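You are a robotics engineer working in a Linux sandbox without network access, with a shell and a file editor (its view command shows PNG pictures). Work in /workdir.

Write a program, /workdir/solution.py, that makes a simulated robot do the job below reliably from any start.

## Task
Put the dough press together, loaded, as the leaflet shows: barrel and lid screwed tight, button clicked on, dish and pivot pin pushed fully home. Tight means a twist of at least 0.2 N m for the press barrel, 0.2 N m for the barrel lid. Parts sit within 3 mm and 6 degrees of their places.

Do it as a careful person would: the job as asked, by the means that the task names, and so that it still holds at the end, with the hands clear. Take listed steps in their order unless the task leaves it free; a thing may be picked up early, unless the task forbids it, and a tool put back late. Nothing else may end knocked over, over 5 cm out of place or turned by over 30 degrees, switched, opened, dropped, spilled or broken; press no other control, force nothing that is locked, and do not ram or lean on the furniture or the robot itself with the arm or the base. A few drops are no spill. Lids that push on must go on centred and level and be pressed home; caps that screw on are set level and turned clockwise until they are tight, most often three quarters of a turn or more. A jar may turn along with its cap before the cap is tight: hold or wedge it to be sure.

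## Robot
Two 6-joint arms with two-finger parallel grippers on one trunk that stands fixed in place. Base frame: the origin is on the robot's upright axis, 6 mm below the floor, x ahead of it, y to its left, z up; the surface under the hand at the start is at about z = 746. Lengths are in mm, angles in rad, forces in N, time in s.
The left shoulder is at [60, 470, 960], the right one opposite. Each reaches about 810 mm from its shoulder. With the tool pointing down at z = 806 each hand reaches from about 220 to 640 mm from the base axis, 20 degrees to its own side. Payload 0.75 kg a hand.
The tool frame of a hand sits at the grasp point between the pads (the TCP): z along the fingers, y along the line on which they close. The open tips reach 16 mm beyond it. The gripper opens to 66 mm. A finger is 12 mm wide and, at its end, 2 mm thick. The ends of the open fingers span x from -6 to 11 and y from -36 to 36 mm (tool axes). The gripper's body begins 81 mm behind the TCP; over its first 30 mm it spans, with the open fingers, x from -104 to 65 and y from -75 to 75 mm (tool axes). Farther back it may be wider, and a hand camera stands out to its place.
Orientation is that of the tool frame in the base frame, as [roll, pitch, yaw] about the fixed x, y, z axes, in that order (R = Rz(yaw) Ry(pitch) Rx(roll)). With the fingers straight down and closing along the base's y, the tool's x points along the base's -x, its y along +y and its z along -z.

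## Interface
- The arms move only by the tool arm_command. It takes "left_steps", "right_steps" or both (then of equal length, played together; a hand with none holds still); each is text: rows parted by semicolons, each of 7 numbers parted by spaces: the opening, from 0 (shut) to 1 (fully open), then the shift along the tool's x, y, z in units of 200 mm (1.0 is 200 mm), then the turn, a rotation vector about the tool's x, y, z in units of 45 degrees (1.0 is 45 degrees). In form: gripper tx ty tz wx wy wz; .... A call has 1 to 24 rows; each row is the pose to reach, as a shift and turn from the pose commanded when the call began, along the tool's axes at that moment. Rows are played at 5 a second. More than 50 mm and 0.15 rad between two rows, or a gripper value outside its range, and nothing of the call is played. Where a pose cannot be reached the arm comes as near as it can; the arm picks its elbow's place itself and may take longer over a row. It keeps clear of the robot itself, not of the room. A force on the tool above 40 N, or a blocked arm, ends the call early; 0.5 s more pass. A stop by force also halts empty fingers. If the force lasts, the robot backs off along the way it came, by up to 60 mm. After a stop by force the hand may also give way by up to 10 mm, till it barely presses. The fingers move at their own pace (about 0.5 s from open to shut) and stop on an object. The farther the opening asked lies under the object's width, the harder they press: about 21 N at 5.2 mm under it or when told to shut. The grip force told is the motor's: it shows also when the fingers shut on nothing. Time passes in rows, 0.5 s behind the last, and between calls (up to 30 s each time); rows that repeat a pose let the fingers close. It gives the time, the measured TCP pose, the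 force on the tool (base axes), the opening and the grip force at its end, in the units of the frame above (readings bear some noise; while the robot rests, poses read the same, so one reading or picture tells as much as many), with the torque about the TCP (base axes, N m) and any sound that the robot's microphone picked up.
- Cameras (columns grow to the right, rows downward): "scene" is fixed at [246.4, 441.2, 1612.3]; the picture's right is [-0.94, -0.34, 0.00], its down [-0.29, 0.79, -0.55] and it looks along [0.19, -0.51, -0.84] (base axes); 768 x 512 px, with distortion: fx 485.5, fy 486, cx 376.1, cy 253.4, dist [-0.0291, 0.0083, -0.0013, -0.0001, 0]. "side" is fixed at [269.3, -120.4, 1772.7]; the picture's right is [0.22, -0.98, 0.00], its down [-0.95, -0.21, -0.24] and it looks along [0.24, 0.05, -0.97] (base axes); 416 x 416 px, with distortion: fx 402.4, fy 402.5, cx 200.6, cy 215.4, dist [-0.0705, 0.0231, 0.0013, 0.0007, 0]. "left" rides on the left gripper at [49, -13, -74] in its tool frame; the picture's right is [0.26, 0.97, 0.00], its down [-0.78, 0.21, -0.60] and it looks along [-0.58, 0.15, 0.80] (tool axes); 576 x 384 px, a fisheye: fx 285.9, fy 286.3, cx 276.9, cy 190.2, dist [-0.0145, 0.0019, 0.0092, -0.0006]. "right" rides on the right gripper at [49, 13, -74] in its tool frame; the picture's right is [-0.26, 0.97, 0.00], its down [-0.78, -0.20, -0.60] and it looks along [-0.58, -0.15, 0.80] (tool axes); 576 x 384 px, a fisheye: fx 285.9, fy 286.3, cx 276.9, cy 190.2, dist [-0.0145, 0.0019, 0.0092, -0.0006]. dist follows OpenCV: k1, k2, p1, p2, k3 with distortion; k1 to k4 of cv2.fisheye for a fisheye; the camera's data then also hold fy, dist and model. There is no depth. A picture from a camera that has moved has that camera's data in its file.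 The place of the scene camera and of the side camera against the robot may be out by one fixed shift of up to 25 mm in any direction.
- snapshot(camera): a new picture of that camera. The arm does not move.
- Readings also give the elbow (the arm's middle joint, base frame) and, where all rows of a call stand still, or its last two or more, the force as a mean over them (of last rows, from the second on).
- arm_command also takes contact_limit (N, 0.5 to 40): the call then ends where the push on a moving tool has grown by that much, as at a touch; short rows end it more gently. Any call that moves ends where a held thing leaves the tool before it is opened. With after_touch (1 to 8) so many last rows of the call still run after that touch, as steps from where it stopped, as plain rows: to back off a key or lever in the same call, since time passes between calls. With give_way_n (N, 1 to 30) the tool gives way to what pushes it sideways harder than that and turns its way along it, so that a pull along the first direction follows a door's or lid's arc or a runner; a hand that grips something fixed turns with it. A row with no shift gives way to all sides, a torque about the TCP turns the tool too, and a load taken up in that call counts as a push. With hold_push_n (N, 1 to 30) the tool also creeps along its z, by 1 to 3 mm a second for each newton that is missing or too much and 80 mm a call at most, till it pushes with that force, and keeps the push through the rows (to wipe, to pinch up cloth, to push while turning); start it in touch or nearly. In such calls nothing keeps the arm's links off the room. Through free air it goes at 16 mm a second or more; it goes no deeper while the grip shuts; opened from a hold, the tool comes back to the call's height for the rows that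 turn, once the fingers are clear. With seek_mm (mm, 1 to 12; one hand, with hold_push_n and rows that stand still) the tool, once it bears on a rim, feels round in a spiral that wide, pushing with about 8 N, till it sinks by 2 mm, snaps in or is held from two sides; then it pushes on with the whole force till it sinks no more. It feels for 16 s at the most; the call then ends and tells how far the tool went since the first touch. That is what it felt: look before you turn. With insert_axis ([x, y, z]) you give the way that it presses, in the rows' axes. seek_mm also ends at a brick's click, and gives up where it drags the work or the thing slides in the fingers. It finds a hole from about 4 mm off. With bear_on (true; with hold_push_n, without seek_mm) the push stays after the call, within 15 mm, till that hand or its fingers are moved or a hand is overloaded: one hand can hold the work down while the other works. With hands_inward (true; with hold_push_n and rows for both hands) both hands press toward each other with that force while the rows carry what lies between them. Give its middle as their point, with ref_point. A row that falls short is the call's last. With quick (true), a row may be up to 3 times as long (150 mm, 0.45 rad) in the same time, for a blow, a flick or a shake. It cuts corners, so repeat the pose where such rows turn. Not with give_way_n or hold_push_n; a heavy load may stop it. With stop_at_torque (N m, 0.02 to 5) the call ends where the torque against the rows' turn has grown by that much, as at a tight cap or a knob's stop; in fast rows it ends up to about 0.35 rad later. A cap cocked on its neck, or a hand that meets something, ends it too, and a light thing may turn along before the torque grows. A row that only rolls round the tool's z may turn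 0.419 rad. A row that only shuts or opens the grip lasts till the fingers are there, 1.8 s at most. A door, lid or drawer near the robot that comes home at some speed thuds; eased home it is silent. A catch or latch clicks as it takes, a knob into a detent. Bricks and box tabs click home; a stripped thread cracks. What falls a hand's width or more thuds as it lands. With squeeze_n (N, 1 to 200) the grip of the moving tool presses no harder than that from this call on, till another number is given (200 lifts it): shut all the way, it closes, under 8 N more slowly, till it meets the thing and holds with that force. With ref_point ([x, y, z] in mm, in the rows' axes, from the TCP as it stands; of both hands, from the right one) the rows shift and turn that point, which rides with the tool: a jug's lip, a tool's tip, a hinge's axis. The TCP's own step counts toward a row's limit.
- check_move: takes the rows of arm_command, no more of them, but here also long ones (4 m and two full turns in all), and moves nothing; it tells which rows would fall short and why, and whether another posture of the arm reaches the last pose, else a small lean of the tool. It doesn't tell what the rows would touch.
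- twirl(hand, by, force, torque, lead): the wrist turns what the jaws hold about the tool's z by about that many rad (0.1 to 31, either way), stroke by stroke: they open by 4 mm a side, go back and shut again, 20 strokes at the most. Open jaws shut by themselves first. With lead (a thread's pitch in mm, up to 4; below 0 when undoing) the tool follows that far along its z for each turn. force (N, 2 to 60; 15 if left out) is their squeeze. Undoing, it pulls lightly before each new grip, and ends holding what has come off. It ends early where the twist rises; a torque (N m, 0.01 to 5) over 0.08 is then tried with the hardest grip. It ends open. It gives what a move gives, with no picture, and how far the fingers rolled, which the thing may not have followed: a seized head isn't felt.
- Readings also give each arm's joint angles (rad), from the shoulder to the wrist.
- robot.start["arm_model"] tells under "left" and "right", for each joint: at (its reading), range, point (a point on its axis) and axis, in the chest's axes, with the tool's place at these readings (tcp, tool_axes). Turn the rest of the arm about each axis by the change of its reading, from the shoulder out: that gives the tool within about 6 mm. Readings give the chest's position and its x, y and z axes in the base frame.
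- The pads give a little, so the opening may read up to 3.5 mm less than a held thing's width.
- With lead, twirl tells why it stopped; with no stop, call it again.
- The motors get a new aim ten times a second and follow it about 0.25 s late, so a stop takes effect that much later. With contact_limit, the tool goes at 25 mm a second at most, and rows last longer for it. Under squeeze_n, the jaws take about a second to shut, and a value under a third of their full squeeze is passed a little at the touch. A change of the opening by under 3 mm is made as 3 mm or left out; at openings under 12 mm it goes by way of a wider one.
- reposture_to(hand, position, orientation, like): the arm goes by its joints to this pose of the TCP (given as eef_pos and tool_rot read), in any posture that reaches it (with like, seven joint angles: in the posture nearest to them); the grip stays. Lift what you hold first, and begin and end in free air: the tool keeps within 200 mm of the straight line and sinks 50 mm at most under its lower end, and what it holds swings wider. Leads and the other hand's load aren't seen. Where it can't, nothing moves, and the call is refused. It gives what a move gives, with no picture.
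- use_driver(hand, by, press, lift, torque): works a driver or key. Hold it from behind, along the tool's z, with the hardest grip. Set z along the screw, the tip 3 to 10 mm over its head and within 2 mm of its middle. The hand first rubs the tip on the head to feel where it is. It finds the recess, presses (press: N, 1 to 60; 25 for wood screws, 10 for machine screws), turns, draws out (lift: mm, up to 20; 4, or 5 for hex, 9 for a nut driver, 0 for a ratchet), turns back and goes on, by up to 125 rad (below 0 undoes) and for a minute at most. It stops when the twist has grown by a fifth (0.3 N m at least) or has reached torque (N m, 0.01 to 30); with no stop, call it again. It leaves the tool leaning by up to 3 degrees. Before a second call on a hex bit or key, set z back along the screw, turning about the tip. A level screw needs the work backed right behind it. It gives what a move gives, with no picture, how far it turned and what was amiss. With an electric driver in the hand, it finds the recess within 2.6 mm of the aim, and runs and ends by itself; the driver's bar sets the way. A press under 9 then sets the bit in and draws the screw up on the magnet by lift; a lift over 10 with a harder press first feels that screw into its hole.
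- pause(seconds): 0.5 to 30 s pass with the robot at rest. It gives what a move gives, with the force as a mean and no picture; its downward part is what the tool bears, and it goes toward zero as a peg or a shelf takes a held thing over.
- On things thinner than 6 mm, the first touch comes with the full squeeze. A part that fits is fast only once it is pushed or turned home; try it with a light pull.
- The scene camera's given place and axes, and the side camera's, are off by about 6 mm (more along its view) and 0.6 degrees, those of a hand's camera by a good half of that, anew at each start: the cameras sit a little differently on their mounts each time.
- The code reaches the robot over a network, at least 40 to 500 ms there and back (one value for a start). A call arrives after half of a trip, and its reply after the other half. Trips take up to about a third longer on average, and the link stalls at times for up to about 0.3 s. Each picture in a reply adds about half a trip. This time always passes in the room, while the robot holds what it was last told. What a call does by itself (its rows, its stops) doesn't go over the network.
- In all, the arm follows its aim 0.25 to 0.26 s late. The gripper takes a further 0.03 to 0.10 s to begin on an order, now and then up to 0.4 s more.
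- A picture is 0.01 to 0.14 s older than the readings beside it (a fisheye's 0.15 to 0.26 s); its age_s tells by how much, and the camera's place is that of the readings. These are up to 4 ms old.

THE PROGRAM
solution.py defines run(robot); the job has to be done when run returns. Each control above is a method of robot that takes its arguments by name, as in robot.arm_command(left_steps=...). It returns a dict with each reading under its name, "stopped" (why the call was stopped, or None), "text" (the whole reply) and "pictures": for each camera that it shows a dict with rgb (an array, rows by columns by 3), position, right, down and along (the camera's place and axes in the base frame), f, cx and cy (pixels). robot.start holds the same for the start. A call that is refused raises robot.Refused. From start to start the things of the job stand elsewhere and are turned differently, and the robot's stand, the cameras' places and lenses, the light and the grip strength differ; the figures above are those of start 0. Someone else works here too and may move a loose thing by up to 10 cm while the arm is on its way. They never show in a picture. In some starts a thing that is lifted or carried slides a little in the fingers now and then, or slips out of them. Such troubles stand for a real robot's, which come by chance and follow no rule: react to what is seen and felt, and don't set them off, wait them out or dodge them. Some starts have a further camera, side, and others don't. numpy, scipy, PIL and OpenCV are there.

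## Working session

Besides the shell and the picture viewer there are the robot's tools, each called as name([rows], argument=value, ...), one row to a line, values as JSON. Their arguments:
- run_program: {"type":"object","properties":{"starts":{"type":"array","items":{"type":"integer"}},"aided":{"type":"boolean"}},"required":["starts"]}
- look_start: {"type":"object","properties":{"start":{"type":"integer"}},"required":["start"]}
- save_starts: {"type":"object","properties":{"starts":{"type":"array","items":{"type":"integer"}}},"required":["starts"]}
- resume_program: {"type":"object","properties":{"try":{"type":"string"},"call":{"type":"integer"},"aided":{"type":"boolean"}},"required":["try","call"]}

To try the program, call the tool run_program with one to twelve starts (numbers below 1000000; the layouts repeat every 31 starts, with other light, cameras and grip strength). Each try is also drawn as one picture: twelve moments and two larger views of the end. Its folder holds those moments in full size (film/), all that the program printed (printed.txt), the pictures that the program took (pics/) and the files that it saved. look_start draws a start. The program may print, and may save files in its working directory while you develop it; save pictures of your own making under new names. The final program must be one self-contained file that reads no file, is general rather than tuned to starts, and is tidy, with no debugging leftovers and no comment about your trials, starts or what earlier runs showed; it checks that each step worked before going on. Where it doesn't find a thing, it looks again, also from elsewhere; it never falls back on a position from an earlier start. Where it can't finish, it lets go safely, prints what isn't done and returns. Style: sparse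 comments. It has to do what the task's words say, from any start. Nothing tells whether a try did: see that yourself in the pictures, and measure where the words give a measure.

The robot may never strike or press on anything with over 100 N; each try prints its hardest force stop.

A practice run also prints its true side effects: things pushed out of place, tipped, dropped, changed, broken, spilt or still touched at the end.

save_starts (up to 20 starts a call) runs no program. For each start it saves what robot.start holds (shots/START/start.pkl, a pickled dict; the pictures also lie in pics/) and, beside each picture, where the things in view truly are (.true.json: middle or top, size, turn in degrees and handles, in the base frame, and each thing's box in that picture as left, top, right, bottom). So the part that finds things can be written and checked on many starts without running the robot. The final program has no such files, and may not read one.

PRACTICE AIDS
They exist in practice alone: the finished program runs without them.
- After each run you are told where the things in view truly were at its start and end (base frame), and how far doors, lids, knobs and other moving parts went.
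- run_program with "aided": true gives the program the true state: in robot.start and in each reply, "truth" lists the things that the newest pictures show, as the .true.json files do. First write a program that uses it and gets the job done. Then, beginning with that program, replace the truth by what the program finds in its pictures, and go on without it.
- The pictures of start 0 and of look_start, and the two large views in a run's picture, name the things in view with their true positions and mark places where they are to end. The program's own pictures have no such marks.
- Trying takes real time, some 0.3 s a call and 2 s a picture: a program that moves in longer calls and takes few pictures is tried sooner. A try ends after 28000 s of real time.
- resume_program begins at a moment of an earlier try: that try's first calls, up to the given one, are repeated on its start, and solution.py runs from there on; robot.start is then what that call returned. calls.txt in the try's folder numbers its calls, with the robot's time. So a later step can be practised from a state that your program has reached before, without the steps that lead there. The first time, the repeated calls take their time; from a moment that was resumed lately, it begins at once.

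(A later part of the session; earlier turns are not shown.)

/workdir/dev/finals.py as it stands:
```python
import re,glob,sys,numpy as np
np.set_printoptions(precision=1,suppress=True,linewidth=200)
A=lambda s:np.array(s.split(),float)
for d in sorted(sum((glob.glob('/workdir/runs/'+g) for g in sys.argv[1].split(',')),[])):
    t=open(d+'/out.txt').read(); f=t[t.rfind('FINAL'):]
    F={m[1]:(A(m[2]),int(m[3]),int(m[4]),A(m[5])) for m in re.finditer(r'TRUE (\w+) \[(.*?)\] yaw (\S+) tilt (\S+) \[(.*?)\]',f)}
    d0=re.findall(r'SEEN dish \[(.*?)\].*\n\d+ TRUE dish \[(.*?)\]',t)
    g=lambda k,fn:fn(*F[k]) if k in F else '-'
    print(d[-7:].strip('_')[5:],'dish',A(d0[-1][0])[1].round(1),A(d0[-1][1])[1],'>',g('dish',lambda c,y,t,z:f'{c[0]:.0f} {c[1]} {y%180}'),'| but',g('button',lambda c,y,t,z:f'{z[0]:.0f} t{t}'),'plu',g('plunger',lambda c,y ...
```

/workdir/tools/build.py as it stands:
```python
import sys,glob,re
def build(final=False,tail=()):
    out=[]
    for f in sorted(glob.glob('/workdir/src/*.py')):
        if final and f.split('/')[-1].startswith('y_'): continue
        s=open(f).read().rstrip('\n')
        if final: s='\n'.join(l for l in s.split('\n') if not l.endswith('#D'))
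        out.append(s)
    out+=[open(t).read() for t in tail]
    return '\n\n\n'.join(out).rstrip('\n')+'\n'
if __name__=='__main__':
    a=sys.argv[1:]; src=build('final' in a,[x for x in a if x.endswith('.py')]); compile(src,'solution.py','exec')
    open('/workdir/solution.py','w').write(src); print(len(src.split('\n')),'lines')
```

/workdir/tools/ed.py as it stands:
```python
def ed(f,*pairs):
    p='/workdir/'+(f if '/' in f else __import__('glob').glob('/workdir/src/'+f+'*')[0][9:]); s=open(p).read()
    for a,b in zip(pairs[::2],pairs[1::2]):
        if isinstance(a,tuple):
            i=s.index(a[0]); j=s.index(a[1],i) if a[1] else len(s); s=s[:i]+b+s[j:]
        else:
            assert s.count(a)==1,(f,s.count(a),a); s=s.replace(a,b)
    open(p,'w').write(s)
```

```bash
cd /workdir
cat src/j_handling.py src/e_arm.py src/m_run.py
```

```text
# ---------------------------------------------------------------- picking up and setting down

HOVER = 45
MOST_LOAD = 13.5  # N m that a shoulder can still raise
HOLDERS = {DOUGH: SAUCER, PIN: CRADLE}
MOVABLE = (DISH, DIE, BARREL, PLUNGER, LID, BUTTON, LEVER)
FEELERS = [0 * UP, 0 * UP, *circle(5, 1.4)[[0, 2, 4, 1, 3]], *circle(7, 2.8)[[0, 3, 6, 2, 5, 1, 4]], 0 * UP, 0 * UP]


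def above(tools, height=HOVER):
    """Tool poses raised along their pads."""
    return moved(tools, unit(UP - tools[..., :3, 1] * tools[..., 2:3, 1]) * height)


def strain(arm, tools):
    """How awkward each tool pose is for the arm: more so near where it got stuck, infinitely at its limits."""
    q = arm.inverse(tools) - .01 * arm.errors[:6]
    within = ((q > [-2.9, -1.7, .52, -2.9, .28, -2.85]) & (q < [2.9, 1.205, 2.9, 2.9, 2.08, 2.85])).all(-1)
    within &= (tools[..., 2, 2] < -.4) & (abs(tools[..., 2, 1]) < .8)
    over = np.maximum(abs(q[..., 1:]) * [1, -1, 1, -1, 1] + [-1.1, .95, -.8, .6, -2.3], 0) ** 2 @ [150, 6, 1, 5, 2]
    leaning = np.arccos(np.minimum(-tools[..., 2, 2], 1)) ** 2 + 8 * tools[..., 2, 1] ** 2
    return np.where(within, leaning + over + .05 * abs(q[..., 5]) + 3 * arm.stuck_at(tools), np.inf)


def blindness(bench, arm, tool, thing, grasp):
    """A cost that rises where the camera sees little of the press past the fingers."""
    near = [(finger_solids(thing.width), inv(arm.mount)), (thing.shape, inv(grasp @ arm.mount))]
    count = len(Outline(arm.picture, bench.press, inv(tool @ arm.mount) @ bench.stand, near).points)
    return (60 / count) ** 2 if count > 40 else 30 - count / 4


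def best_tool(bench, arm, thing, grasp, poses, way=None):
    """The cost and the tool pose that suit the grasp best, for the thing in any of the poses; way holds offsets to pass."""
    tools, obstacles, best = np.array(poses) @ grasp, bench.poses([thing]), (np.inf, None)
    passed = np.array([tools, above(tools)]) if way is None else moved(tools, way[:, None])
    openings = [thing.opening, OPEN] if way is None else [thing.opening] * len(way)
    costs, touched = strain(arm, passed).max(0), [thing, HOLDERS.get(thing), *bench.fitted]
    tips = (tools[:, 2, :3] @ finger_points(thing.opening).T).min(1) + tools[:, 2, 3]
    costs[tips < place(poses[0], thing.points)[:, 2].min() - .8] = np.inf
    weight = thing.weight * all(grasp is not drag for drag in thing.drags)
    for i in np.argsort(costs):
        if costs[i] >= best[0]:
            break
        on_table, postures = way is None and tools[i, 2, 3] < bench.table + 60, [arm.solve(tool) for tool in passed[:, i]]
        gap = min(bench.clearance(arm, q, opening, {**obstacles, thing: tool @ inv(grasp)}, touched, tips=on_table)
                  for q, tool, opening in zip(postures, passed[:, i], openings))
        if gap > 3:
            load = max(arm.loads(q)[1] + weight * arm.loads(q, AT_PADS)[1] for q in postures) if weight > 1 else 0
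            cost = costs[i] + 2 * max(1 - gap / 16, 0) ** 2 + 3 * max(load + .9 - MOST_LOAD, 0) ** 2
            if way is not None and cost < best[0]:
                cost += blindness(bench, arm, moved(tools[i], way[:2].mean(0)), thing, grasp)
            if load < MOST_LOAD and cost < best[0]:
                best = cost, tools[i]
    return best


def grips(bench, thing, pose, grasps=None):
    """All ways to take the thing at the pose, as cost, arm, grasp and tool pose; the cheapest first."""
    found = []
    for arm, grasp in itertools.product(bench.arms, grasps or thing.grasps):
        cost, tool = best_tool(bench, arm, thing, grasp, pose @ thing.twins)
        if tool is not None:
            found.append((cost, arm, grasp, tool))
    return sorted(found, key=first)


def take_hold(bench, thing, arm, grasp, tool):
    """Looks closely and grips; gives the tool pose."""
    arm.opening = OPEN
    bench.travel(arm, above(tool))
    for height in (HOVER - 6, HOVER - 12):
        planned = bench.loose[thing]
        fit = find_near(View(bench, arm), thing, planned, 6)
        if fit.score < .5:
            raise Trouble(f'the {thing.name} is not where it was')
        bench.loose[thing], change = fit.world, (fit.world - planned)[:3, 3]
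        tool = moved(tool, change) if thing.spins_at(planned) else fit.world @ inv(planned) @ tool
        arm.opening = thing.opening
        arm.glide(above(tool, height), 4, .6)
        if norm(change) < 8:
            break
    arm.glide(above(tool, 8), 8, .6)
    arm.glide(tool, 4, .1)
    arm.grip(0, thing.squeeze)
    if not thing.fills(arm.width):
        raise Trouble(f'the grip missed the {thing.name}')
    arm.hold, arm.grasp = inv(grasp), grasp
    if thing is DIE:
        arm.hold = arm.hold @ rz(heading(inv(tool @ arm.hold) @ fit.world))
    return tool


def feed(arm, tool, way, tip, enough, inside=0, lead=6, push=0):
    """Advances the held part till its tip is enough mm short of where the tool pose puts it, or rests nearer than inside.

    Where it catches sooner, it tries beside and a little harder. Tells whether it got there.
    """
    def offset():
        miss = place((arm.tool() - tool) @ arm.hold, tip)
        return -miss @ way, miss - (miss @ way) * way

    deepest, aside, trim, catches = offset()[0], np.zeros(3), np.zeros(3), []
    while deepest > enough:
        harder = min(1 + len(catches) / 8, 1.5)
        arm.glide(moved(tool, aside + trim - way * (max(deepest, enough + 1) - lead * harder)), 2, push=way * push * harder ** 2)
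        short, beside = offset()
        note('feed', short, beside, aside); tell(arm.held)  #D
        if short > max(deepest - 1.5, enough):
            tries = sum(catch < short + 3 for catch in catches)
            if short < inside or tries >= len(FEELERS) or len(catches) > 25:
                return short < inside
            catches.append(min(deepest, short))
            trim = np.clip(trim + .6 * (aside - beside), -2.5, 2.5)
            aside = place(swing(UP, way), FEELERS[tries])
            arm.glide(moved(tool, aside + trim - way * (short + 3)), 3)
        deepest = min(deepest, short)
    return True


def pick(bench, thing, arm, grasp, tool):
    """Lifts the thing; where it does not come up, it is put back and counts as heavier."""
    tool = take_hold(bench, thing, arm, grasp, tool)
    arm.held, arm.burden, pose = thing, thing.weight, bench.loose.pop(thing)
    try:
        free = pose[2, 3] < bench.table + 60 or feed(arm, above(tool), UP, thing.middle, HOVER - 20)
        if free and arm.glide(above(tool), 10, .5)[2] > -20:
            return View(bench, arm).find_held(.4)
    except Stopped:
        if not thing.fills(arm.width):
            raise
    bench.loose[thing], thing.weight = pose, thing.weight + .6
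    arm.glide(tool)
    release(arm, thing.opening)
    raise Trouble(f'the {thing.name} cannot be lifted')


def release(arm, opening, way=None):
    """Eases off, opens and draws back."""
    arm.relax()
    arm.grip(min(OPEN, max(opening, arm.width + 8)))
    arm.held, tool = None, arm.tool()
    for share in (1, .8, .6, .3):
        arm.haven = above(tool, share * HOVER) if way is None else moved(tool, share * way)
        if arm.solve(arm.haven) is not None:
            arm.glide(arm.haven, 10, .3)
            return


def carrying(arm, pose):
    """The tool pose that brings the held thing to the pose."""
    return pose @ rz(heading(arm.grasp @ arm.hold) if arm.held.twins is SPINS else 0) @ inv(arm.hold)


def set_down(bench, arm, pose):
    thing, tool = arm.held, carrying(arm, pose)
    bench.travel(arm, shift(z=HOVER) @ tool)
    arm.glide(shift(z=8) @ tool, 10, .6)
    for depth in (3, 6, 9):
        if arm.glide(shift(z=-depth) @ tool, 3)[2] > 1.5:
            break
    bench.loose[thing] = tool @ arm.hold
    release(arm, thing.opening)


def room_around(things, points):
    return np.min([footprint_gap(thing, pose, points).min(-1) for thing, pose in things], axis=0)


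def free_spots(bench, thing, zones, towards):
    """Poses on the table in which the thing keeps clear of the others and of the zones; near and roomy ones first."""
    grid, spots = np.array(list(itertools.product(range(250, 620, 15), range(-330, 430, 15), [bench.table]))), []
    for pose in (SPINS[:1] if thing.spins_at(thing.rests[0]) else SPINS[::2]) @ thing.rests[0]:
        corners = place(pose, thing.points)
        points = grid[:, None] + corners[np.unique((corners[:, :2] / 12).round(), axis=0, return_index=True)[1]]
        room = room_around([*bench.poses([thing]).items(), *zones], points)
        costs = norm(grid[:, :2] - towards, axis=1) + 5 * np.maximum(38 - room, 0)
        costs[(room < 14) | (PLATFORM.gap(points).min(1) < 12) | (bench.ground.gap(points).max(1) > 8)] = np.inf
        while costs.min() < np.inf:
            spots.append((costs.min(), moved(pose, grid[costs.argmin()])))
            costs[norm(grid - grid[costs.argmin()], axis=1) < 28] = np.inf
    return [pose for _, pose in sorted(spots, key=first)]


def find_spot(bench, thing, takes, zones, towards, onward=None):
    """Chooses a grip and a free spot from which the thing can be taken up once the stand is placed; onward prices that next grip."""
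    def cheapest(bench, options, spot):
        best = np.inf, None, None
        for option in options:
            if option[0] < best[0]:
                cost, tool = best_tool(bench, option[1], thing, option[2], spot @ thing.twins)
                best = min(best, (cost + option[0], option, tool), key=first)
        return best

    plans, retakes = [], sorted(((onward(*grip) if onward else 0, *grip) for grip in itertools.product(bench.arms, thing.grasps)), key=first)
    future = bench.supposing(dict(zones).get(LANE, bench.stand))
    for spot in free_spots(bench, thing, zones, towards)[:400]:
        later, _, _ = cheapest(future, retakes, spot)
        cost, take, goal = cheapest(bench, takes * int(later < np.inf), spot)
        if cost < np.inf:
            plans.append((cost + later + .15 * len(plans), take, goal @ inv(take[2])))
            if min(map(first, plans)) < 1.5 + .5 * len(plans):
                break
    if onward and not plans:
        return find_spot(bench, thing, takes, zones, towards)
    if not plans:
        raise Blocked(f'no place to move the {thing.name} to')
    note('ASIDE', thing.name, min(plans, key=first)[1][1].side, '->', min(plans, key=first)[2][:3, 3], 'cost', min(plans, key=first)[0])  #D
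    return min(plans, key=first)[1:]


def set_aside(bench, thing, *wishes):
    takes = grips(bench, thing, bench.loose[thing])
    if not takes:
        raise Blocked(f'the {thing.name} is out of reach')
    (_, arm, grasp, tool), spot = find_spot(bench, thing, takes, *wishes)
    pick(bench, thing, arm, grasp, tool)
    set_down(bench, arm, spot)


def draw_nearer(bench, thing):
    """Slides a thing out from where it cannot be lifted, after clearing its way."""
    pose, plans = bench.loose[thing], []
    takes = grips(bench, thing, pose, thing.drags)[:6]
    for step in np.concatenate([circle(12, length) for length in (35, 70, 110, 160)]) if takes else ():
        swept = place(pose, thing.points) + np.linspace(0, step, 8)[:, None]
        gaps = {other: footprint_gap(other, at, swept).min(1) for other, at in bench.poses([thing]).items()}
        near = [other for other, gap in gaps.items() if gap.min() < min(12, gap[0] - 1)]
        if all(other in MOVABLE and other in bench.loose for other in near) and bench.ground.gap(swept[-1]).max() < 8:
            cleared = bench.supposing(bench.stand, near)
            later = min([grip[0] for grip in grips(cleared, thing, moved(pose, step))] + [20 + step[0] / 10]) + 4 * len(near)
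            for _, arm, grasp, tool in takes:
                cost = sum(best_tool(cleared, arm, thing, grasp, [moved(tool @ inv(grasp), step * share)])[0] for share in (0, .5, 1))
                plans.append((cost / 3 + later + (2 * abs(step @ tool[:3, 1]) + norm(step)) / 150, arm, grasp, tool, step, near))
    cost, arm, grasp, tool, step, near = min(plans, key=first, default=[np.inf] * 6)
    if cost == np.inf:
        raise Blocked(f'the {thing.name} is out of reach')
    note('DRAW', thing.name, arm.side, step, 'cost', cost)  #D
    for other in near:
        zones = [(thing, moved(pose, step * share + margin)) for share in (0, .5, 1) for margin in circle(4, 20)]
        set_aside(bench, other, zones + [(LANE, bench.stand)], bench.loose[other][:2, 3])
    tool = take_hold(bench, thing, arm, grasp, tool)
    miss = arm.glide(moved(tool, step + UP), 6)
    bench.loose[thing] = moved(bench.loose[thing], step + miss * [1, 1, 0])
    release(arm, thing.opening)
# ---------------------------------------------------------------- one arm

LOWEST = np.array([-3, -1.75, .36, -3, -1.78, -3])
HIGHEST = np.array([3, 1.218, 3, 3, 2.14, 3])
FLANGE = shift(199.7) @ ry(np.pi / 2)
# Rough masses along the arm: the link that carries each, its place there, its weight in N.
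WEIGHTS = ((1, (30, 0, 150), 8), (2, (150, 0, 0), 9), (3, (0, 0, 0), 3), (5, (75, 0, 8), 8))
AT_PADS = [(5, (211, 0, 0), 1)]
DEAD_BAND = np.array([2.1, 6.8, 5.8, 2.7, 2.9, 2.7])
SAG, SLACK = np.array([0, -2.53, 0, -13, -7, 0]), np.array([0, -1.8, -5.9, 0, 0, 0])
GIVE = np.array([5.7, 3.7, 3, 12, 12, 0])


def aimed(point, azimuth, tilt, roll=0.):
    """A tool pose that points down, then leans by tilt to point along the azimuth."""
    return frame(rz(azimuth) @ ry(np.pi - tilt) @ rz(roll), point)


class Arm:
    """Joint vectors are in the motors' terms; poses are true ones, as far as calibrated."""

    def __init__(self, robot, side):
        self.robot, self.side, self.sign = robot, side, 1 if side == 'right' else -1
        self.shoulder = np.array([60, -470. * self.sign, 960])
        self.errors = np.zeros(16)
        self.opening, self.held, self.hold, self.grasp, self.haven = OPEN, None, None, None, None
        self.burden, self.heard, self.stops = 0, '', []
        self.take(robot.start)
        self.order = self.aim = self.q
        self.sense, self.bias, self.free, self.adrift = np.zeros(6), np.zeros((2, 6)), True, True
        self.picture = Picture(robot.start['pictures'][side])
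        self.mount = inv(self.links(self.q)[-1]) @ self.picture.pose

    def links(self, q):
        chain = [frame(rz(q[0]), self.shoulder)]
        for step in (ry(q[1]), frame(ry(q[2] - np.pi / 2), (59.55, 0, 300)), frame(rx(q[3]), (300, 0, 0)),
                     ry(q[4]), rx(q[5]), FLANGE):
            chain.append(chain[-1] @ step)
        return chain

    def loads(self, q, weights=WEIGHTS, pull=-UP):
        """The torque of the weights on each joint in N m."""
        chain, (x, y, z), torque = np.array(self.links(q)), pull, np.zeros(6)
        across = chain[range(6), :3, (2, 1, 1, 0, 1, 0)] @ np.array([(0, z, -y), (-z, 0, x), (y, -x, 0)])
        for link, spot, weight in weights:
            torque[:link + 1] += weight / 1000 * ((place(chain[link], spot) - chain[:link + 1, :3, 3]) * across[:link + 1]).sum(1)
        return torque

    def bend(self, q, errors):
        return .01 * (errors[:6] + np.r_[0, errors[6:10], 0] * self.loads(q))

    def tool(self, q=None, errors=None):
        q, errors = self.q if q is None else q, self.errors if errors is None else errors
        return self.links(q + self.bend(q, errors))[-1] @ twist(errors[10:] * TWIST_UNITS)

    def camera(self, q=None):
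        return self.tool(q) @ self.mount

    def inverse(self, poses, flip=1):
        """Joint angles for poses of the ideal arm, elbow up; not numbers beyond its reach."""
        wrist = poses[..., :3, 3] - 199.7 * poses[..., :3, 2] - self.shoulder
        x, y, z = wrist[..., 0], wrist[..., 1], wrist[..., 2]
        upper, offset = np.hypot(59.55, 300), np.arctan2(59.55, 300)
        cosine = (x * x + y * y + z * z - upper ** 2 - 300 ** 2) / (600 * upper)
        elbow, waist = np.arccos(np.where(abs(cosine) < 1, cosine, np.nan)), np.arctan2(y, x)
        pitch = np.arctan2(np.hypot(x, y), z) - np.arctan2(300 * np.sin(elbow), upper + 300 * cosine) - offset
        M = flip * ry(np.pi / 2 - pitch - elbow - offset) @ rz(-waist) @ poses @ ry(-np.pi / 2)
        return np.stack([waist, pitch, elbow + offset, np.arctan2(M[..., 1, 0], -M[..., 2, 0]),
                         flip * np.arccos(np.clip(flip * M[..., 0, 0], -1, 1)), np.arctan2(M[..., 0, 1], M[..., 0, 2])], -1)

    def solve(self, pose):
        """Joint angles that bring the true tool to the pose; None where that cannot be."""
        q = self.inverse(pose @ inv(twist(self.errors[10:] * TWIST_UNITS)))
        q = q - self.bend(q - .01 * self.errors[:6], self.errors)
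        return q if ((q > LOWEST) & (q < HIGHEST)).all() and q[4] > .2 else None

    def reach(self, pose):
        q = self.solve(pose)
        if q is None:
            raise Trouble(f'a pose is beyond the {self.side} arm')
        return q

    def stuck_at(self, tools):
        """How often the arm was stopped near each tool pose."""
        return sum(norm((tools - stop) * [2, 2, 2, 1 / 80], axis=(-2, -1)) < 1 for stop in self.stops)

    def bearing(self, point):
        return np.arctan2(point[1] - self.shoulder[1], point[0] - self.shoulder[0])

    def take(self, reply):
        def reading(name):
            return np.array(reply[f'{self.side}_{name}'], float)

        q = np.delete(reading('joint angles'), 2) * [self.sign, 1, 1, self.sign, 1, self.sign]
        finer = self.inverse(frame(Rotation.from_euler('xyz', reading('tool_rot')).as_matrix(), reading('eef_pos')), np.sign(q[4]))
        self.q = finer if abs(finer - q).max() < .003 else q
        self.width, self.torque = float(reading('gripper_width')), -reading('moment') @ self.links(q)[-1][:3, 2]
        self.heard += reply.get('heard') or ''
        self.force, self.moment = reading('contact_force'), reading('moment')  #D
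        self.reply = reply  #D

    def restart(self, q):
        """Goes to the joint angles by an absolute order, on which the relative rows then build."""
        pose = self.links(q)[-1]
        like = np.insert(q * [self.sign, 1, 1, self.sign, 1, self.sign], 2, 0)
        self.take(self.robot.reposture_to(hand=self.side, position=pose[:3, 3].tolist(), like=like.tolist(),
                                          orientation=Rotation.from_matrix(pose[:3, :3]).as_euler('xyz').tolist()))
        self.order, self.aim, self.sense, self.free, self.adrift = q, self.q, np.zeros(6), True, False

    def recover(self):
        """A stop leaves the standing order unknown; this sets it anew."""
        if self.adrift:
            self.restart(self.q + self.lag(self.q, np.zeros(6)))

    def send(self, orders, **options):
        """Plays joint orders as rows, adding rows in between where they lie too far apart."""
        rows, last = [], self.order
        for order in orders:
            for count in itertools.count(1):
                poses = [self.links(q)[-1] for q in np.linspace(last, order, count + 1)]
                steps = np.array([untwist(inv(a) @ b) for a, b in zip(poses, poses[1:])])
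                if norm(steps[:, :3], axis=1).max() < 47 and norm(steps[:, 3:], axis=1).max() < .145:
                    break
            rows += zip(np.linspace(last, order, count + 1)[1:], poses[1:])
            last = order
        for start in range(0, len(rows), 24):
            part, origin = rows[start:start + 24], inv(self.links(self.order)[-1])
            table = [np.r_[self.opening / OPEN, untwist(origin @ pose) / np.repeat([200, np.pi / 4], 3)] for _, pose in part]
            text = ';'.join(' '.join(f'{value:.6f}' for value in row) for row in table)
            before = self.q  #D
            reply = self.robot.arm_command(**{self.side + '_steps': text}, **options)
            self.take(reply)
            self.order = part[-1][0]
            LOG.append(('move', self.side, before, np.array([o for o, _ in part]), self.q, {k: v for k, v in reply.items() if k != 'pictures'}))  #D
            if reply['stopped'] or 'out of reach' in reply['text']:
                note('STOP', sound(reply))  #D
                for arm in (self, self.partner):
                    arm.take(reply)
                    arm.order, arm.aim, arm.free, arm.adrift = arm.q, arm.q, True, True
                if not reply['stopped'] or 'force' in reply['stopped']:
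                    self.stops.append(self.tool())
                raise Stopped(f'the {self.side} arm stopped: {reply["stopped"] or "out of reach"}')

    def lag(self, q, sense):
        """How far each joint stays behind its order, for the sense in which it last moved."""
        loads, extra = self.loads(q), self.burden * self.loads(q, AT_PADS)
        band = DEAD_BAND + [0, 1.41 * abs(loads[1] + extra[1]), 0, 0, 0, 0]
        learnt = (self.bias[0] * (1 - sense) + self.bias[1] * (1 + sense)) / 2
        return (band * sense + SAG * loads - GIVE * extra + SLACK) / 1000 + learnt

    def follow(self, path, learn=0., push=0 * UP, **options):
        """Runs through joint vectors, leading each joint by its lag and for a push in N; in free air it learns from what is left."""
        orders, last = [], self.q if self.free else self.aim
        for q in path:
            moves = abs(q - last) > np.array([.6, 2, 1.5, 1.5, 1.5, 2]) / 1000
            self.sense = np.where(moves, np.sign(q - last), self.sense)
            last = np.where(moves, q, last)
            orders.append(np.minimum(q + self.lag(q, self.sense) + GIVE * self.loads(q, AT_PADS, push) / 1000, HIGHEST))
        self.aim, self.free = path[-1], learn > 0
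        self.send(orders + orders[-1:], **options)
        share = np.array([self.sense <= 0, self.sense >= 0]) * .7 + .3
        self.bias = np.clip(self.bias + learn * share * np.clip(self.aim - self.q, -.01, .01), -.02, .02)

    def line(self, start, end, pace):
        """Joint vectors along a straight line, pace mm apart; None where it leaves the reach."""
        length = max(norm(end[:3, 3] - start[:3, 3]), 100 * norm(untwist(inv(start) @ end)[3:]))
        path = [self.solve(between(start, end, t)) for t in np.linspace(0, 1, 2 + int(length / pace))[1:]]
        return None if any(q is None for q in path) or abs(np.diff([self.aim] + path, axis=0)).max() > 1 else path

    def glide(self, pose, pace=8, learn=0., push=0 * UP):
        """Goes straight to the pose, and tells by how much the tool misses it."""
        path = self.line(self.tool(self.q if self.free else self.aim), pose, pace)
        if path is None:
            raise Trouble(f'a pose is beyond the {self.side} arm')
        self.follow(path, learn, push)
        miss = self.tool()[:3, 3] - pose[:3, 3]
        note('glide', self.side, pose[:3, 3], 'miss', miss, deg(untwist(self.tool() @ inv(pose))[3:]), 'F', self.force, self.moment, 'w', self.width, sound(self.reply))  #D
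        return miss

    def jab(self, by, rows):
        """Darts by the shift for so many rows, and back."""
        self.follow([self.reach(moved(self.tool(self.aim), by))] * rows + [self.aim])

    def settle(self, pose, pace=4):
        """Glides to a pose in free air, and corrects what is left."""
        for _ in range(3):
            if norm(self.glide(pose, pace, .6)) < 1.8:
                break

    def grip(self, opening, squeeze=200):
        self.opening = opening
        self.send([self.order] * (3 if opening else 5 if squeeze > 30 else 12), squeeze_n=squeeze)
        note('grip', self.side, opening, self.width, self.reply[self.side + '_finger_force'], sound(self.reply))  #D

    def relax(self):
        """Takes back whatever the arm pushes or pulls with."""
        self.aim, self.free, self.burden = self.q, True, 0
        self.send([self.q + self.lag(self.q, self.sense * .6)])
# ---------------------------------------------------------------- the whole job

STEPS = {'placing the stand': place_stand, 'the dish': slide_dish_in, 'the die': seat_die, 'the barrel': screw_barrel_on,
         'the dough': load_dough, 'the plunger': insert_plunger, 'the lid': screw_lid_on, 'the button': click_button_on,
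         'the lever': lay_lever_in, 'the pin': push_pin_home, 'the last look at the dish': check_dish}


def wake(bench):
    for arm in bench.arms[::-1]:
        mounted = find_mount(arm, arm.picture)
        arm.restart(arm.solve(aimed((340, -440 * arm.sign, bench.table + 315), 0, 0)))
        note('mount', mounted)  #D
        if not mounted:
            find_mount(arm, View(bench, arm).picture)


def take_stock(bench):
    """Measures the stand with both arms, seeking it anew where it has gone, and then finds the loose things."""
    for _ in range(4):
        if all(measure_stand(bench, [arm], 2 if bench.ground else 5) for arm in bench.arms):
            return look_around(bench)
        bench.calibration.disturb(25, .2, find_stand(bench) @ inv(bench.stand))
    raise Trouble('the stand cannot be measured')


def fallen(bench, thing, pose):
    return moved(pose, UP * (bench.table - place(pose, thing.points)[:, 2].min()))


def back_off(bench):
    """Brings the hands into free air, and puts down what they carry."""
    for arm in bench.arms:
        if arm.held and not arm.held.fills(arm.width):
            bench.loose[arm.held] = fallen(bench, arm.held, arm.tool() @ arm.hold)
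            arm.held, arm.burden = None, 0
        if not arm.held and arm.opening == 0 and arm.width > 4:
            arm.relax()
            arm.grip(min(OPEN, arm.width + 18))
        if arm.haven is not None:
            arm.glide(arm.haven, 6)
    for arm in bench.arms:
        if arm.held:
            put_by(bench, arm)


def lay_down(bench, arm):
    """Lowers what the hand still holds straight down till it rests, and lets go."""
    tool = arm.tool()
    with contextlib.suppress(Trouble):
        for depth in np.arange(5, tool[2, 3] - bench.table, 5):
            if arm.glide(shift(z=-depth) @ tool)[2] > 5:
                break
    release(arm, arm.held.opening)


def attempt(bench, step, fresh):
    for left in range(6)[::-1]:
        try:
            if fresh:
                back_off(bench)
                take_stock(bench)
            return step(bench)
        except Exception as trouble:
            note('TROUBLE', repr(trouble), where(trouble))  #D
            fresh = True
            if not left:
                raise


def run(robot):
    bench, left = Bench(robot), list(STEPS)
    try:
        wake(bench)
        while left:
            note('=====', left[0])  #D
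            attempt(bench, STEPS[left[0]], bench.ground is None)
            left.pop(0)
    except Exception as trouble:
        print(f'Gave up because {trouble}. Not done: {", ".join(left)}.')
        with contextlib.suppress(Trouble, robot.Refused):
            back_off(bench)
    for arm in bench.arms:
        with contextlib.suppress(Trouble, robot.Refused):
            if arm.held:
                lay_down(bench, arm)
            bench.park(arm)
```

```bash
cd /workdir && python3 dev/finals.py 'runs/060*' 2>&1 | tail -20; cat dev/pins.py; for r in runs/060*; do echo $r; grep -a -E "DEPTH|SEEN pivot|SEEN pin" $r/out.txt; done
```

```text
import sys,re; sys.path.insert(0,'/workdir/tools')
from L import *
b=Bench(FakeRobot(0)); A={'left':b.left,'right':b.right}
for d in sorted(sum((glob.glob('/workdir/runs/'+g) for g in sys.argv[1].split(',')),[])):
    run=d.split('/')[-1]; T={}; rows=[]; S0=None
    for l in log(run):
        if l[0]=='snap': T.update(l[9]); continue
        if l[0]!='move': continue
        _,side,before,orders,q,r=l; a=A[side]; T.update({t['name']:t for t in r.get('truth',[])})
        if 'pivot pin' not in T or 'dough press stand' not in T: continue
        S=true_poses(T)[STAND]; p=place(inv(S),T['pivot pin']['centre'])
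        if abs(p[0]-72)<5 and abs(p[2]-194)<5 and p[1]>-42.5 and 15<r[side+'_gripper_width']<20:
            if S0 is None: S0=S; print(run,side,'yaw',round(deg(heading(S))),'at',S[:2,3].round(),'bearing of way',round(deg(wrap(heading(S)+np.pi/2-q[0]))),'lever',place(inv(S),T['press lever']['centre']).round(1),T['press lever']['tilt'])
            lag=(a.links(orders[-1]-a.lag(q,np.sign(orders[-1]-q)))[-1]-a.links(q)[-1])[:3,3]@S[:3,1]
            rows.append('%.0f/%.0f/%.0f/%.0f'%(p[1],lag,-np.array(r[side+'_contact_force'])@S[:3,1],(place(S,(72,0,0))-place(S0,(72,0,0)))@S[:3,1]))
        elif rows and len(sys.argv)<3: break
    print('   ',' '.join(rows[:int(os.environ.get('N',22))]))
runs/060_start78
589 DEPTH 0.58
594 SEEN pin [-0.18 -0.58 -0.01] [-0.18 -0.    0.48] 0.88
runs/060_start79
590 DEPTH 1.12
595 SEEN pin [ 0.04 -0.9  -0.02] [0.25 0.   0.89] 0.80
runs/060_start81
640 DEPTH 0.56
645 SEEN pin [-0.27 -0.41 -0.14] [ 0.13  0.   -0.19] 0.96
runs/060_start82
597 DEPTH 0.65
603 SEEN pin [-0.21 -0.28 -0.14] [ 0.82 -0.    0.07] 0.80
runs/060_start85
541 DEPTH 0.80
546 SEEN pin [-0.1  -0.64  0.03] [-0.18 -0.   -1.05] 0.98
runs/060_start86
742 DEPTH 0.28
748 SEEN pin [ 0.13 -0.31 -0.17] [ 0.44 -0.   -0.07] 0.87
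runs/060_start87
561 DEPTH 1.40
567 SEEN pin [-0.14 -1.13 -0.04] [ 0.16 -0.    0.03] 0.71
runs/060_start88
648 DEPTH 1.53
655 SEEN pin [-0.11 -1.12 -0.14] [0.01 0.   0.87] 0.94
runs/060_start89
572 DEPTH 15.28
577 SEEN pin [ -1.34 -13.86  -0.43] [ 0.65  0.   -6.34] 0.84
589 SEEN pin [-0.65  0.11 -0.21] [ 0.74 -0.   -0.75] 0.99
runs/060_start90
657 DEPTH 0.94
662 SEEN pin [ 0.17  0.13 -0.01] [-0.4  -0.   -0.85] 0.87
runs/060_start91
579 DEPTH 0.51
585 SEEN pin [ 0.12 -0.01 -0.07] [-0.88  0.   -0.05] 0.77
runs/060_start92
628 DEPTH 0.42
634 SEEN pin [-0.34 -0.18 -0.13] [-0.13  0.   -0.02] 0.93
```

```bash
cd /workdir && cat dev/finals.py; python3 dev/finals.py '060*' 2>&1 | tail -20; N=40 python3 dev/pins.py '060_start87,060_start88,060_start89,060_start90' x
```

```text
import re,glob,sys,numpy as np
np.set_printoptions(precision=1,suppress=True,linewidth=200)
A=lambda s:np.array(s.split(),float)
for d in sorted(sum((glob.glob('/workdir/runs/'+g) for g in sys.argv[1].split(',')),[])):
    t=open(d+'/out.txt').read(); f=t[t.rfind('FINAL'):]
    F={m[1]:(A(m[2]),int(m[3]),int(m[4]),A(m[5])) for m in re.finditer(r'TRUE (\w+) \[(.*?)\] yaw (\S+) tilt (\S+) \[(.*?)\]',f)}
    d0=re.findall(r'SEEN dish \[(.*?)\].*\n\d+ TRUE dish \[(.*?)\]',t)
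    g=lambda k,fn:fn(*F[k]) if k in F else '-'
    print(d[-7:].strip('_')[5:],'dish',A(d0[-1][0])[1].round(1),A(d0[-1][1])[1],'>',g('dish',lambda c,y,t,z:f'{c[0]:.0f} {c[1]} {y%180}'),'| but',g('button',lambda c,y,t,z:f'{z[0]:.0f} t{t}'),'plu',g('plunger',lambda c,y,t,z:f'{z[0]:.0f}'),'lev',g('lever',lambda c,y,t,z:f'{c[0]:.0f} {c[2]:.0f} y{y} t{t}'),'pin',g('pin',lambda c,y,t,z:f'{c[1]} y{y}'))
78 dish -0.4 -22.1 > -1 -22.1 0 | but 167 t0 plu 118 lev -16 192 y1 t1 pin -5.7 y0
79 dish -0.3 -21.4 > 1 -21.4 0 | but 170 t0 plu 120 lev -15 195 y0 t1 pin -6.4 y0
81 dish -0.4 -21.8 > 0 -21.8 0 | but 168 t0 plu 119 lev -17 192 y0 t1 pin -5.2 y0
82 dish 0.0 -20.7 > 2 -20.7 0 | but 168 t0 plu 119 lev -15 193 y1 t1 pin -4.8 y-1
85 dish -0.1 -21.7 > -0 -21.7 0 | but 167 t0 plu 118 lev -16 191 y0 t1 pin -6.0 y-1
86 dish -0.4 -21.1 > 2 -21.1 0 | but 170 t0 plu 120 lev -16 194 y1 t1 pin -6.1 y0
87 dish -0.6 -21.1 > 1 -21.1 0 | but 167 t0 plu 118 lev -16 192 y0 t1 pin -7.2 y0
88 dish -0.3 -21.0 > 1 -21.0 0 | but 169 t0 plu 120 lev -15 193 y0 t0 pin -7.5 y0
89 dish -0.6 -22.0 > 2 -22.0 0 | but 170 t0 plu 120 lev -15 194 y0 t0 pin -5.9 y-3
90 dish -0.2 -21.3 > -2 -21.3 0 | but 167 t0 plu 118 lev -15 192 y0 t1 pin -6.3 y-2
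91 dish -0.3 -21.3 > 1 -21.3 0 | but 167 t0 plu 118 lev -15 192 y0 t1 pin -4.7 y0
92 dish -0.5 -21.9 > 2 -21.9 0 | but 167 t0 plu 118 lev -16 191 y0 t1 pin -6.6 y0
060_start87 right yaw -25 at [400. 115.] bearing of way 16 lever [-14.5  -1.3 193. ] 1
    -40/-1/10/0 -35/1/17/0 -30/1/18/0 -26/2/19/0 -21/1/19/0 -16/1/20/0 -10/0/20/0 -6/2/21/0 -6/-2/8/0
060_start88 right yaw -100 at [381. 104.] bearing of way -83 lever [-15.    0.6 193. ] 0
    -41/-0/2/0 -37/11/3/0 -35/14/8/0 -34/15/8/0 -34/-4/-5/0 -30/15/9/0 -26/14/9/0 -21/14/9/0 -17/15/9/0 -11/14/9/0 -7/14/9/0 -7/-0/3/0
060_start89 right yaw -36 at [419.  53.] bearing of way 7 lever [-15.4  -0.4 194. ] 0
    -41/-0/9/0 -36/1/16/0 -31/2/20/0 -27/2/20/0 -22/2/21/0 -22/2/21/4 -21/1/22/9 -20/2/22/13 -19/2/22/16 -19/-1/11/16
060_start90 left yaw -65 at [410. 113.] bearing of way 88 lever [-14.4   1.2 192. ] 1
    -41/0/1/0 -35/10/4/0 -30/10/5/0 -24/8/5/0 -16/9/5/0 -10/10/6/0 -6/11/6/0 -6/-1/0/0
```

```bash
cd /workdir && python3 - <<'E'
import sys; sys.path.insert(0,'tools')
from ed import ed
ed('k_', "(25, 0, 0), 2, 3, 4.5, 5)", "(25, 0, 0), 1, 3, 4.5, 5)", "        if short < 1.2:", "        if short < 1:")
E
python3 tools/build.py dev/t_run.py && time python3 dev/plan_all.py 9
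```

```text
2382 lines
9 ok 7+17s sim 689 [368 -24 -98] S S . dis(l-0 0.1) die(l-22 0.3) <bar bar(l45 0.8) ~bar bar(l-135 0.8) dou(l-12 0.2) plu(l-12 0.2) lid(r-12 0.2) but(l-22 0.2) lev(r15 0.5) pin(r-12 0.3)
real	0m24.538s
user	0m23.558s
sys	0m0.182s
```

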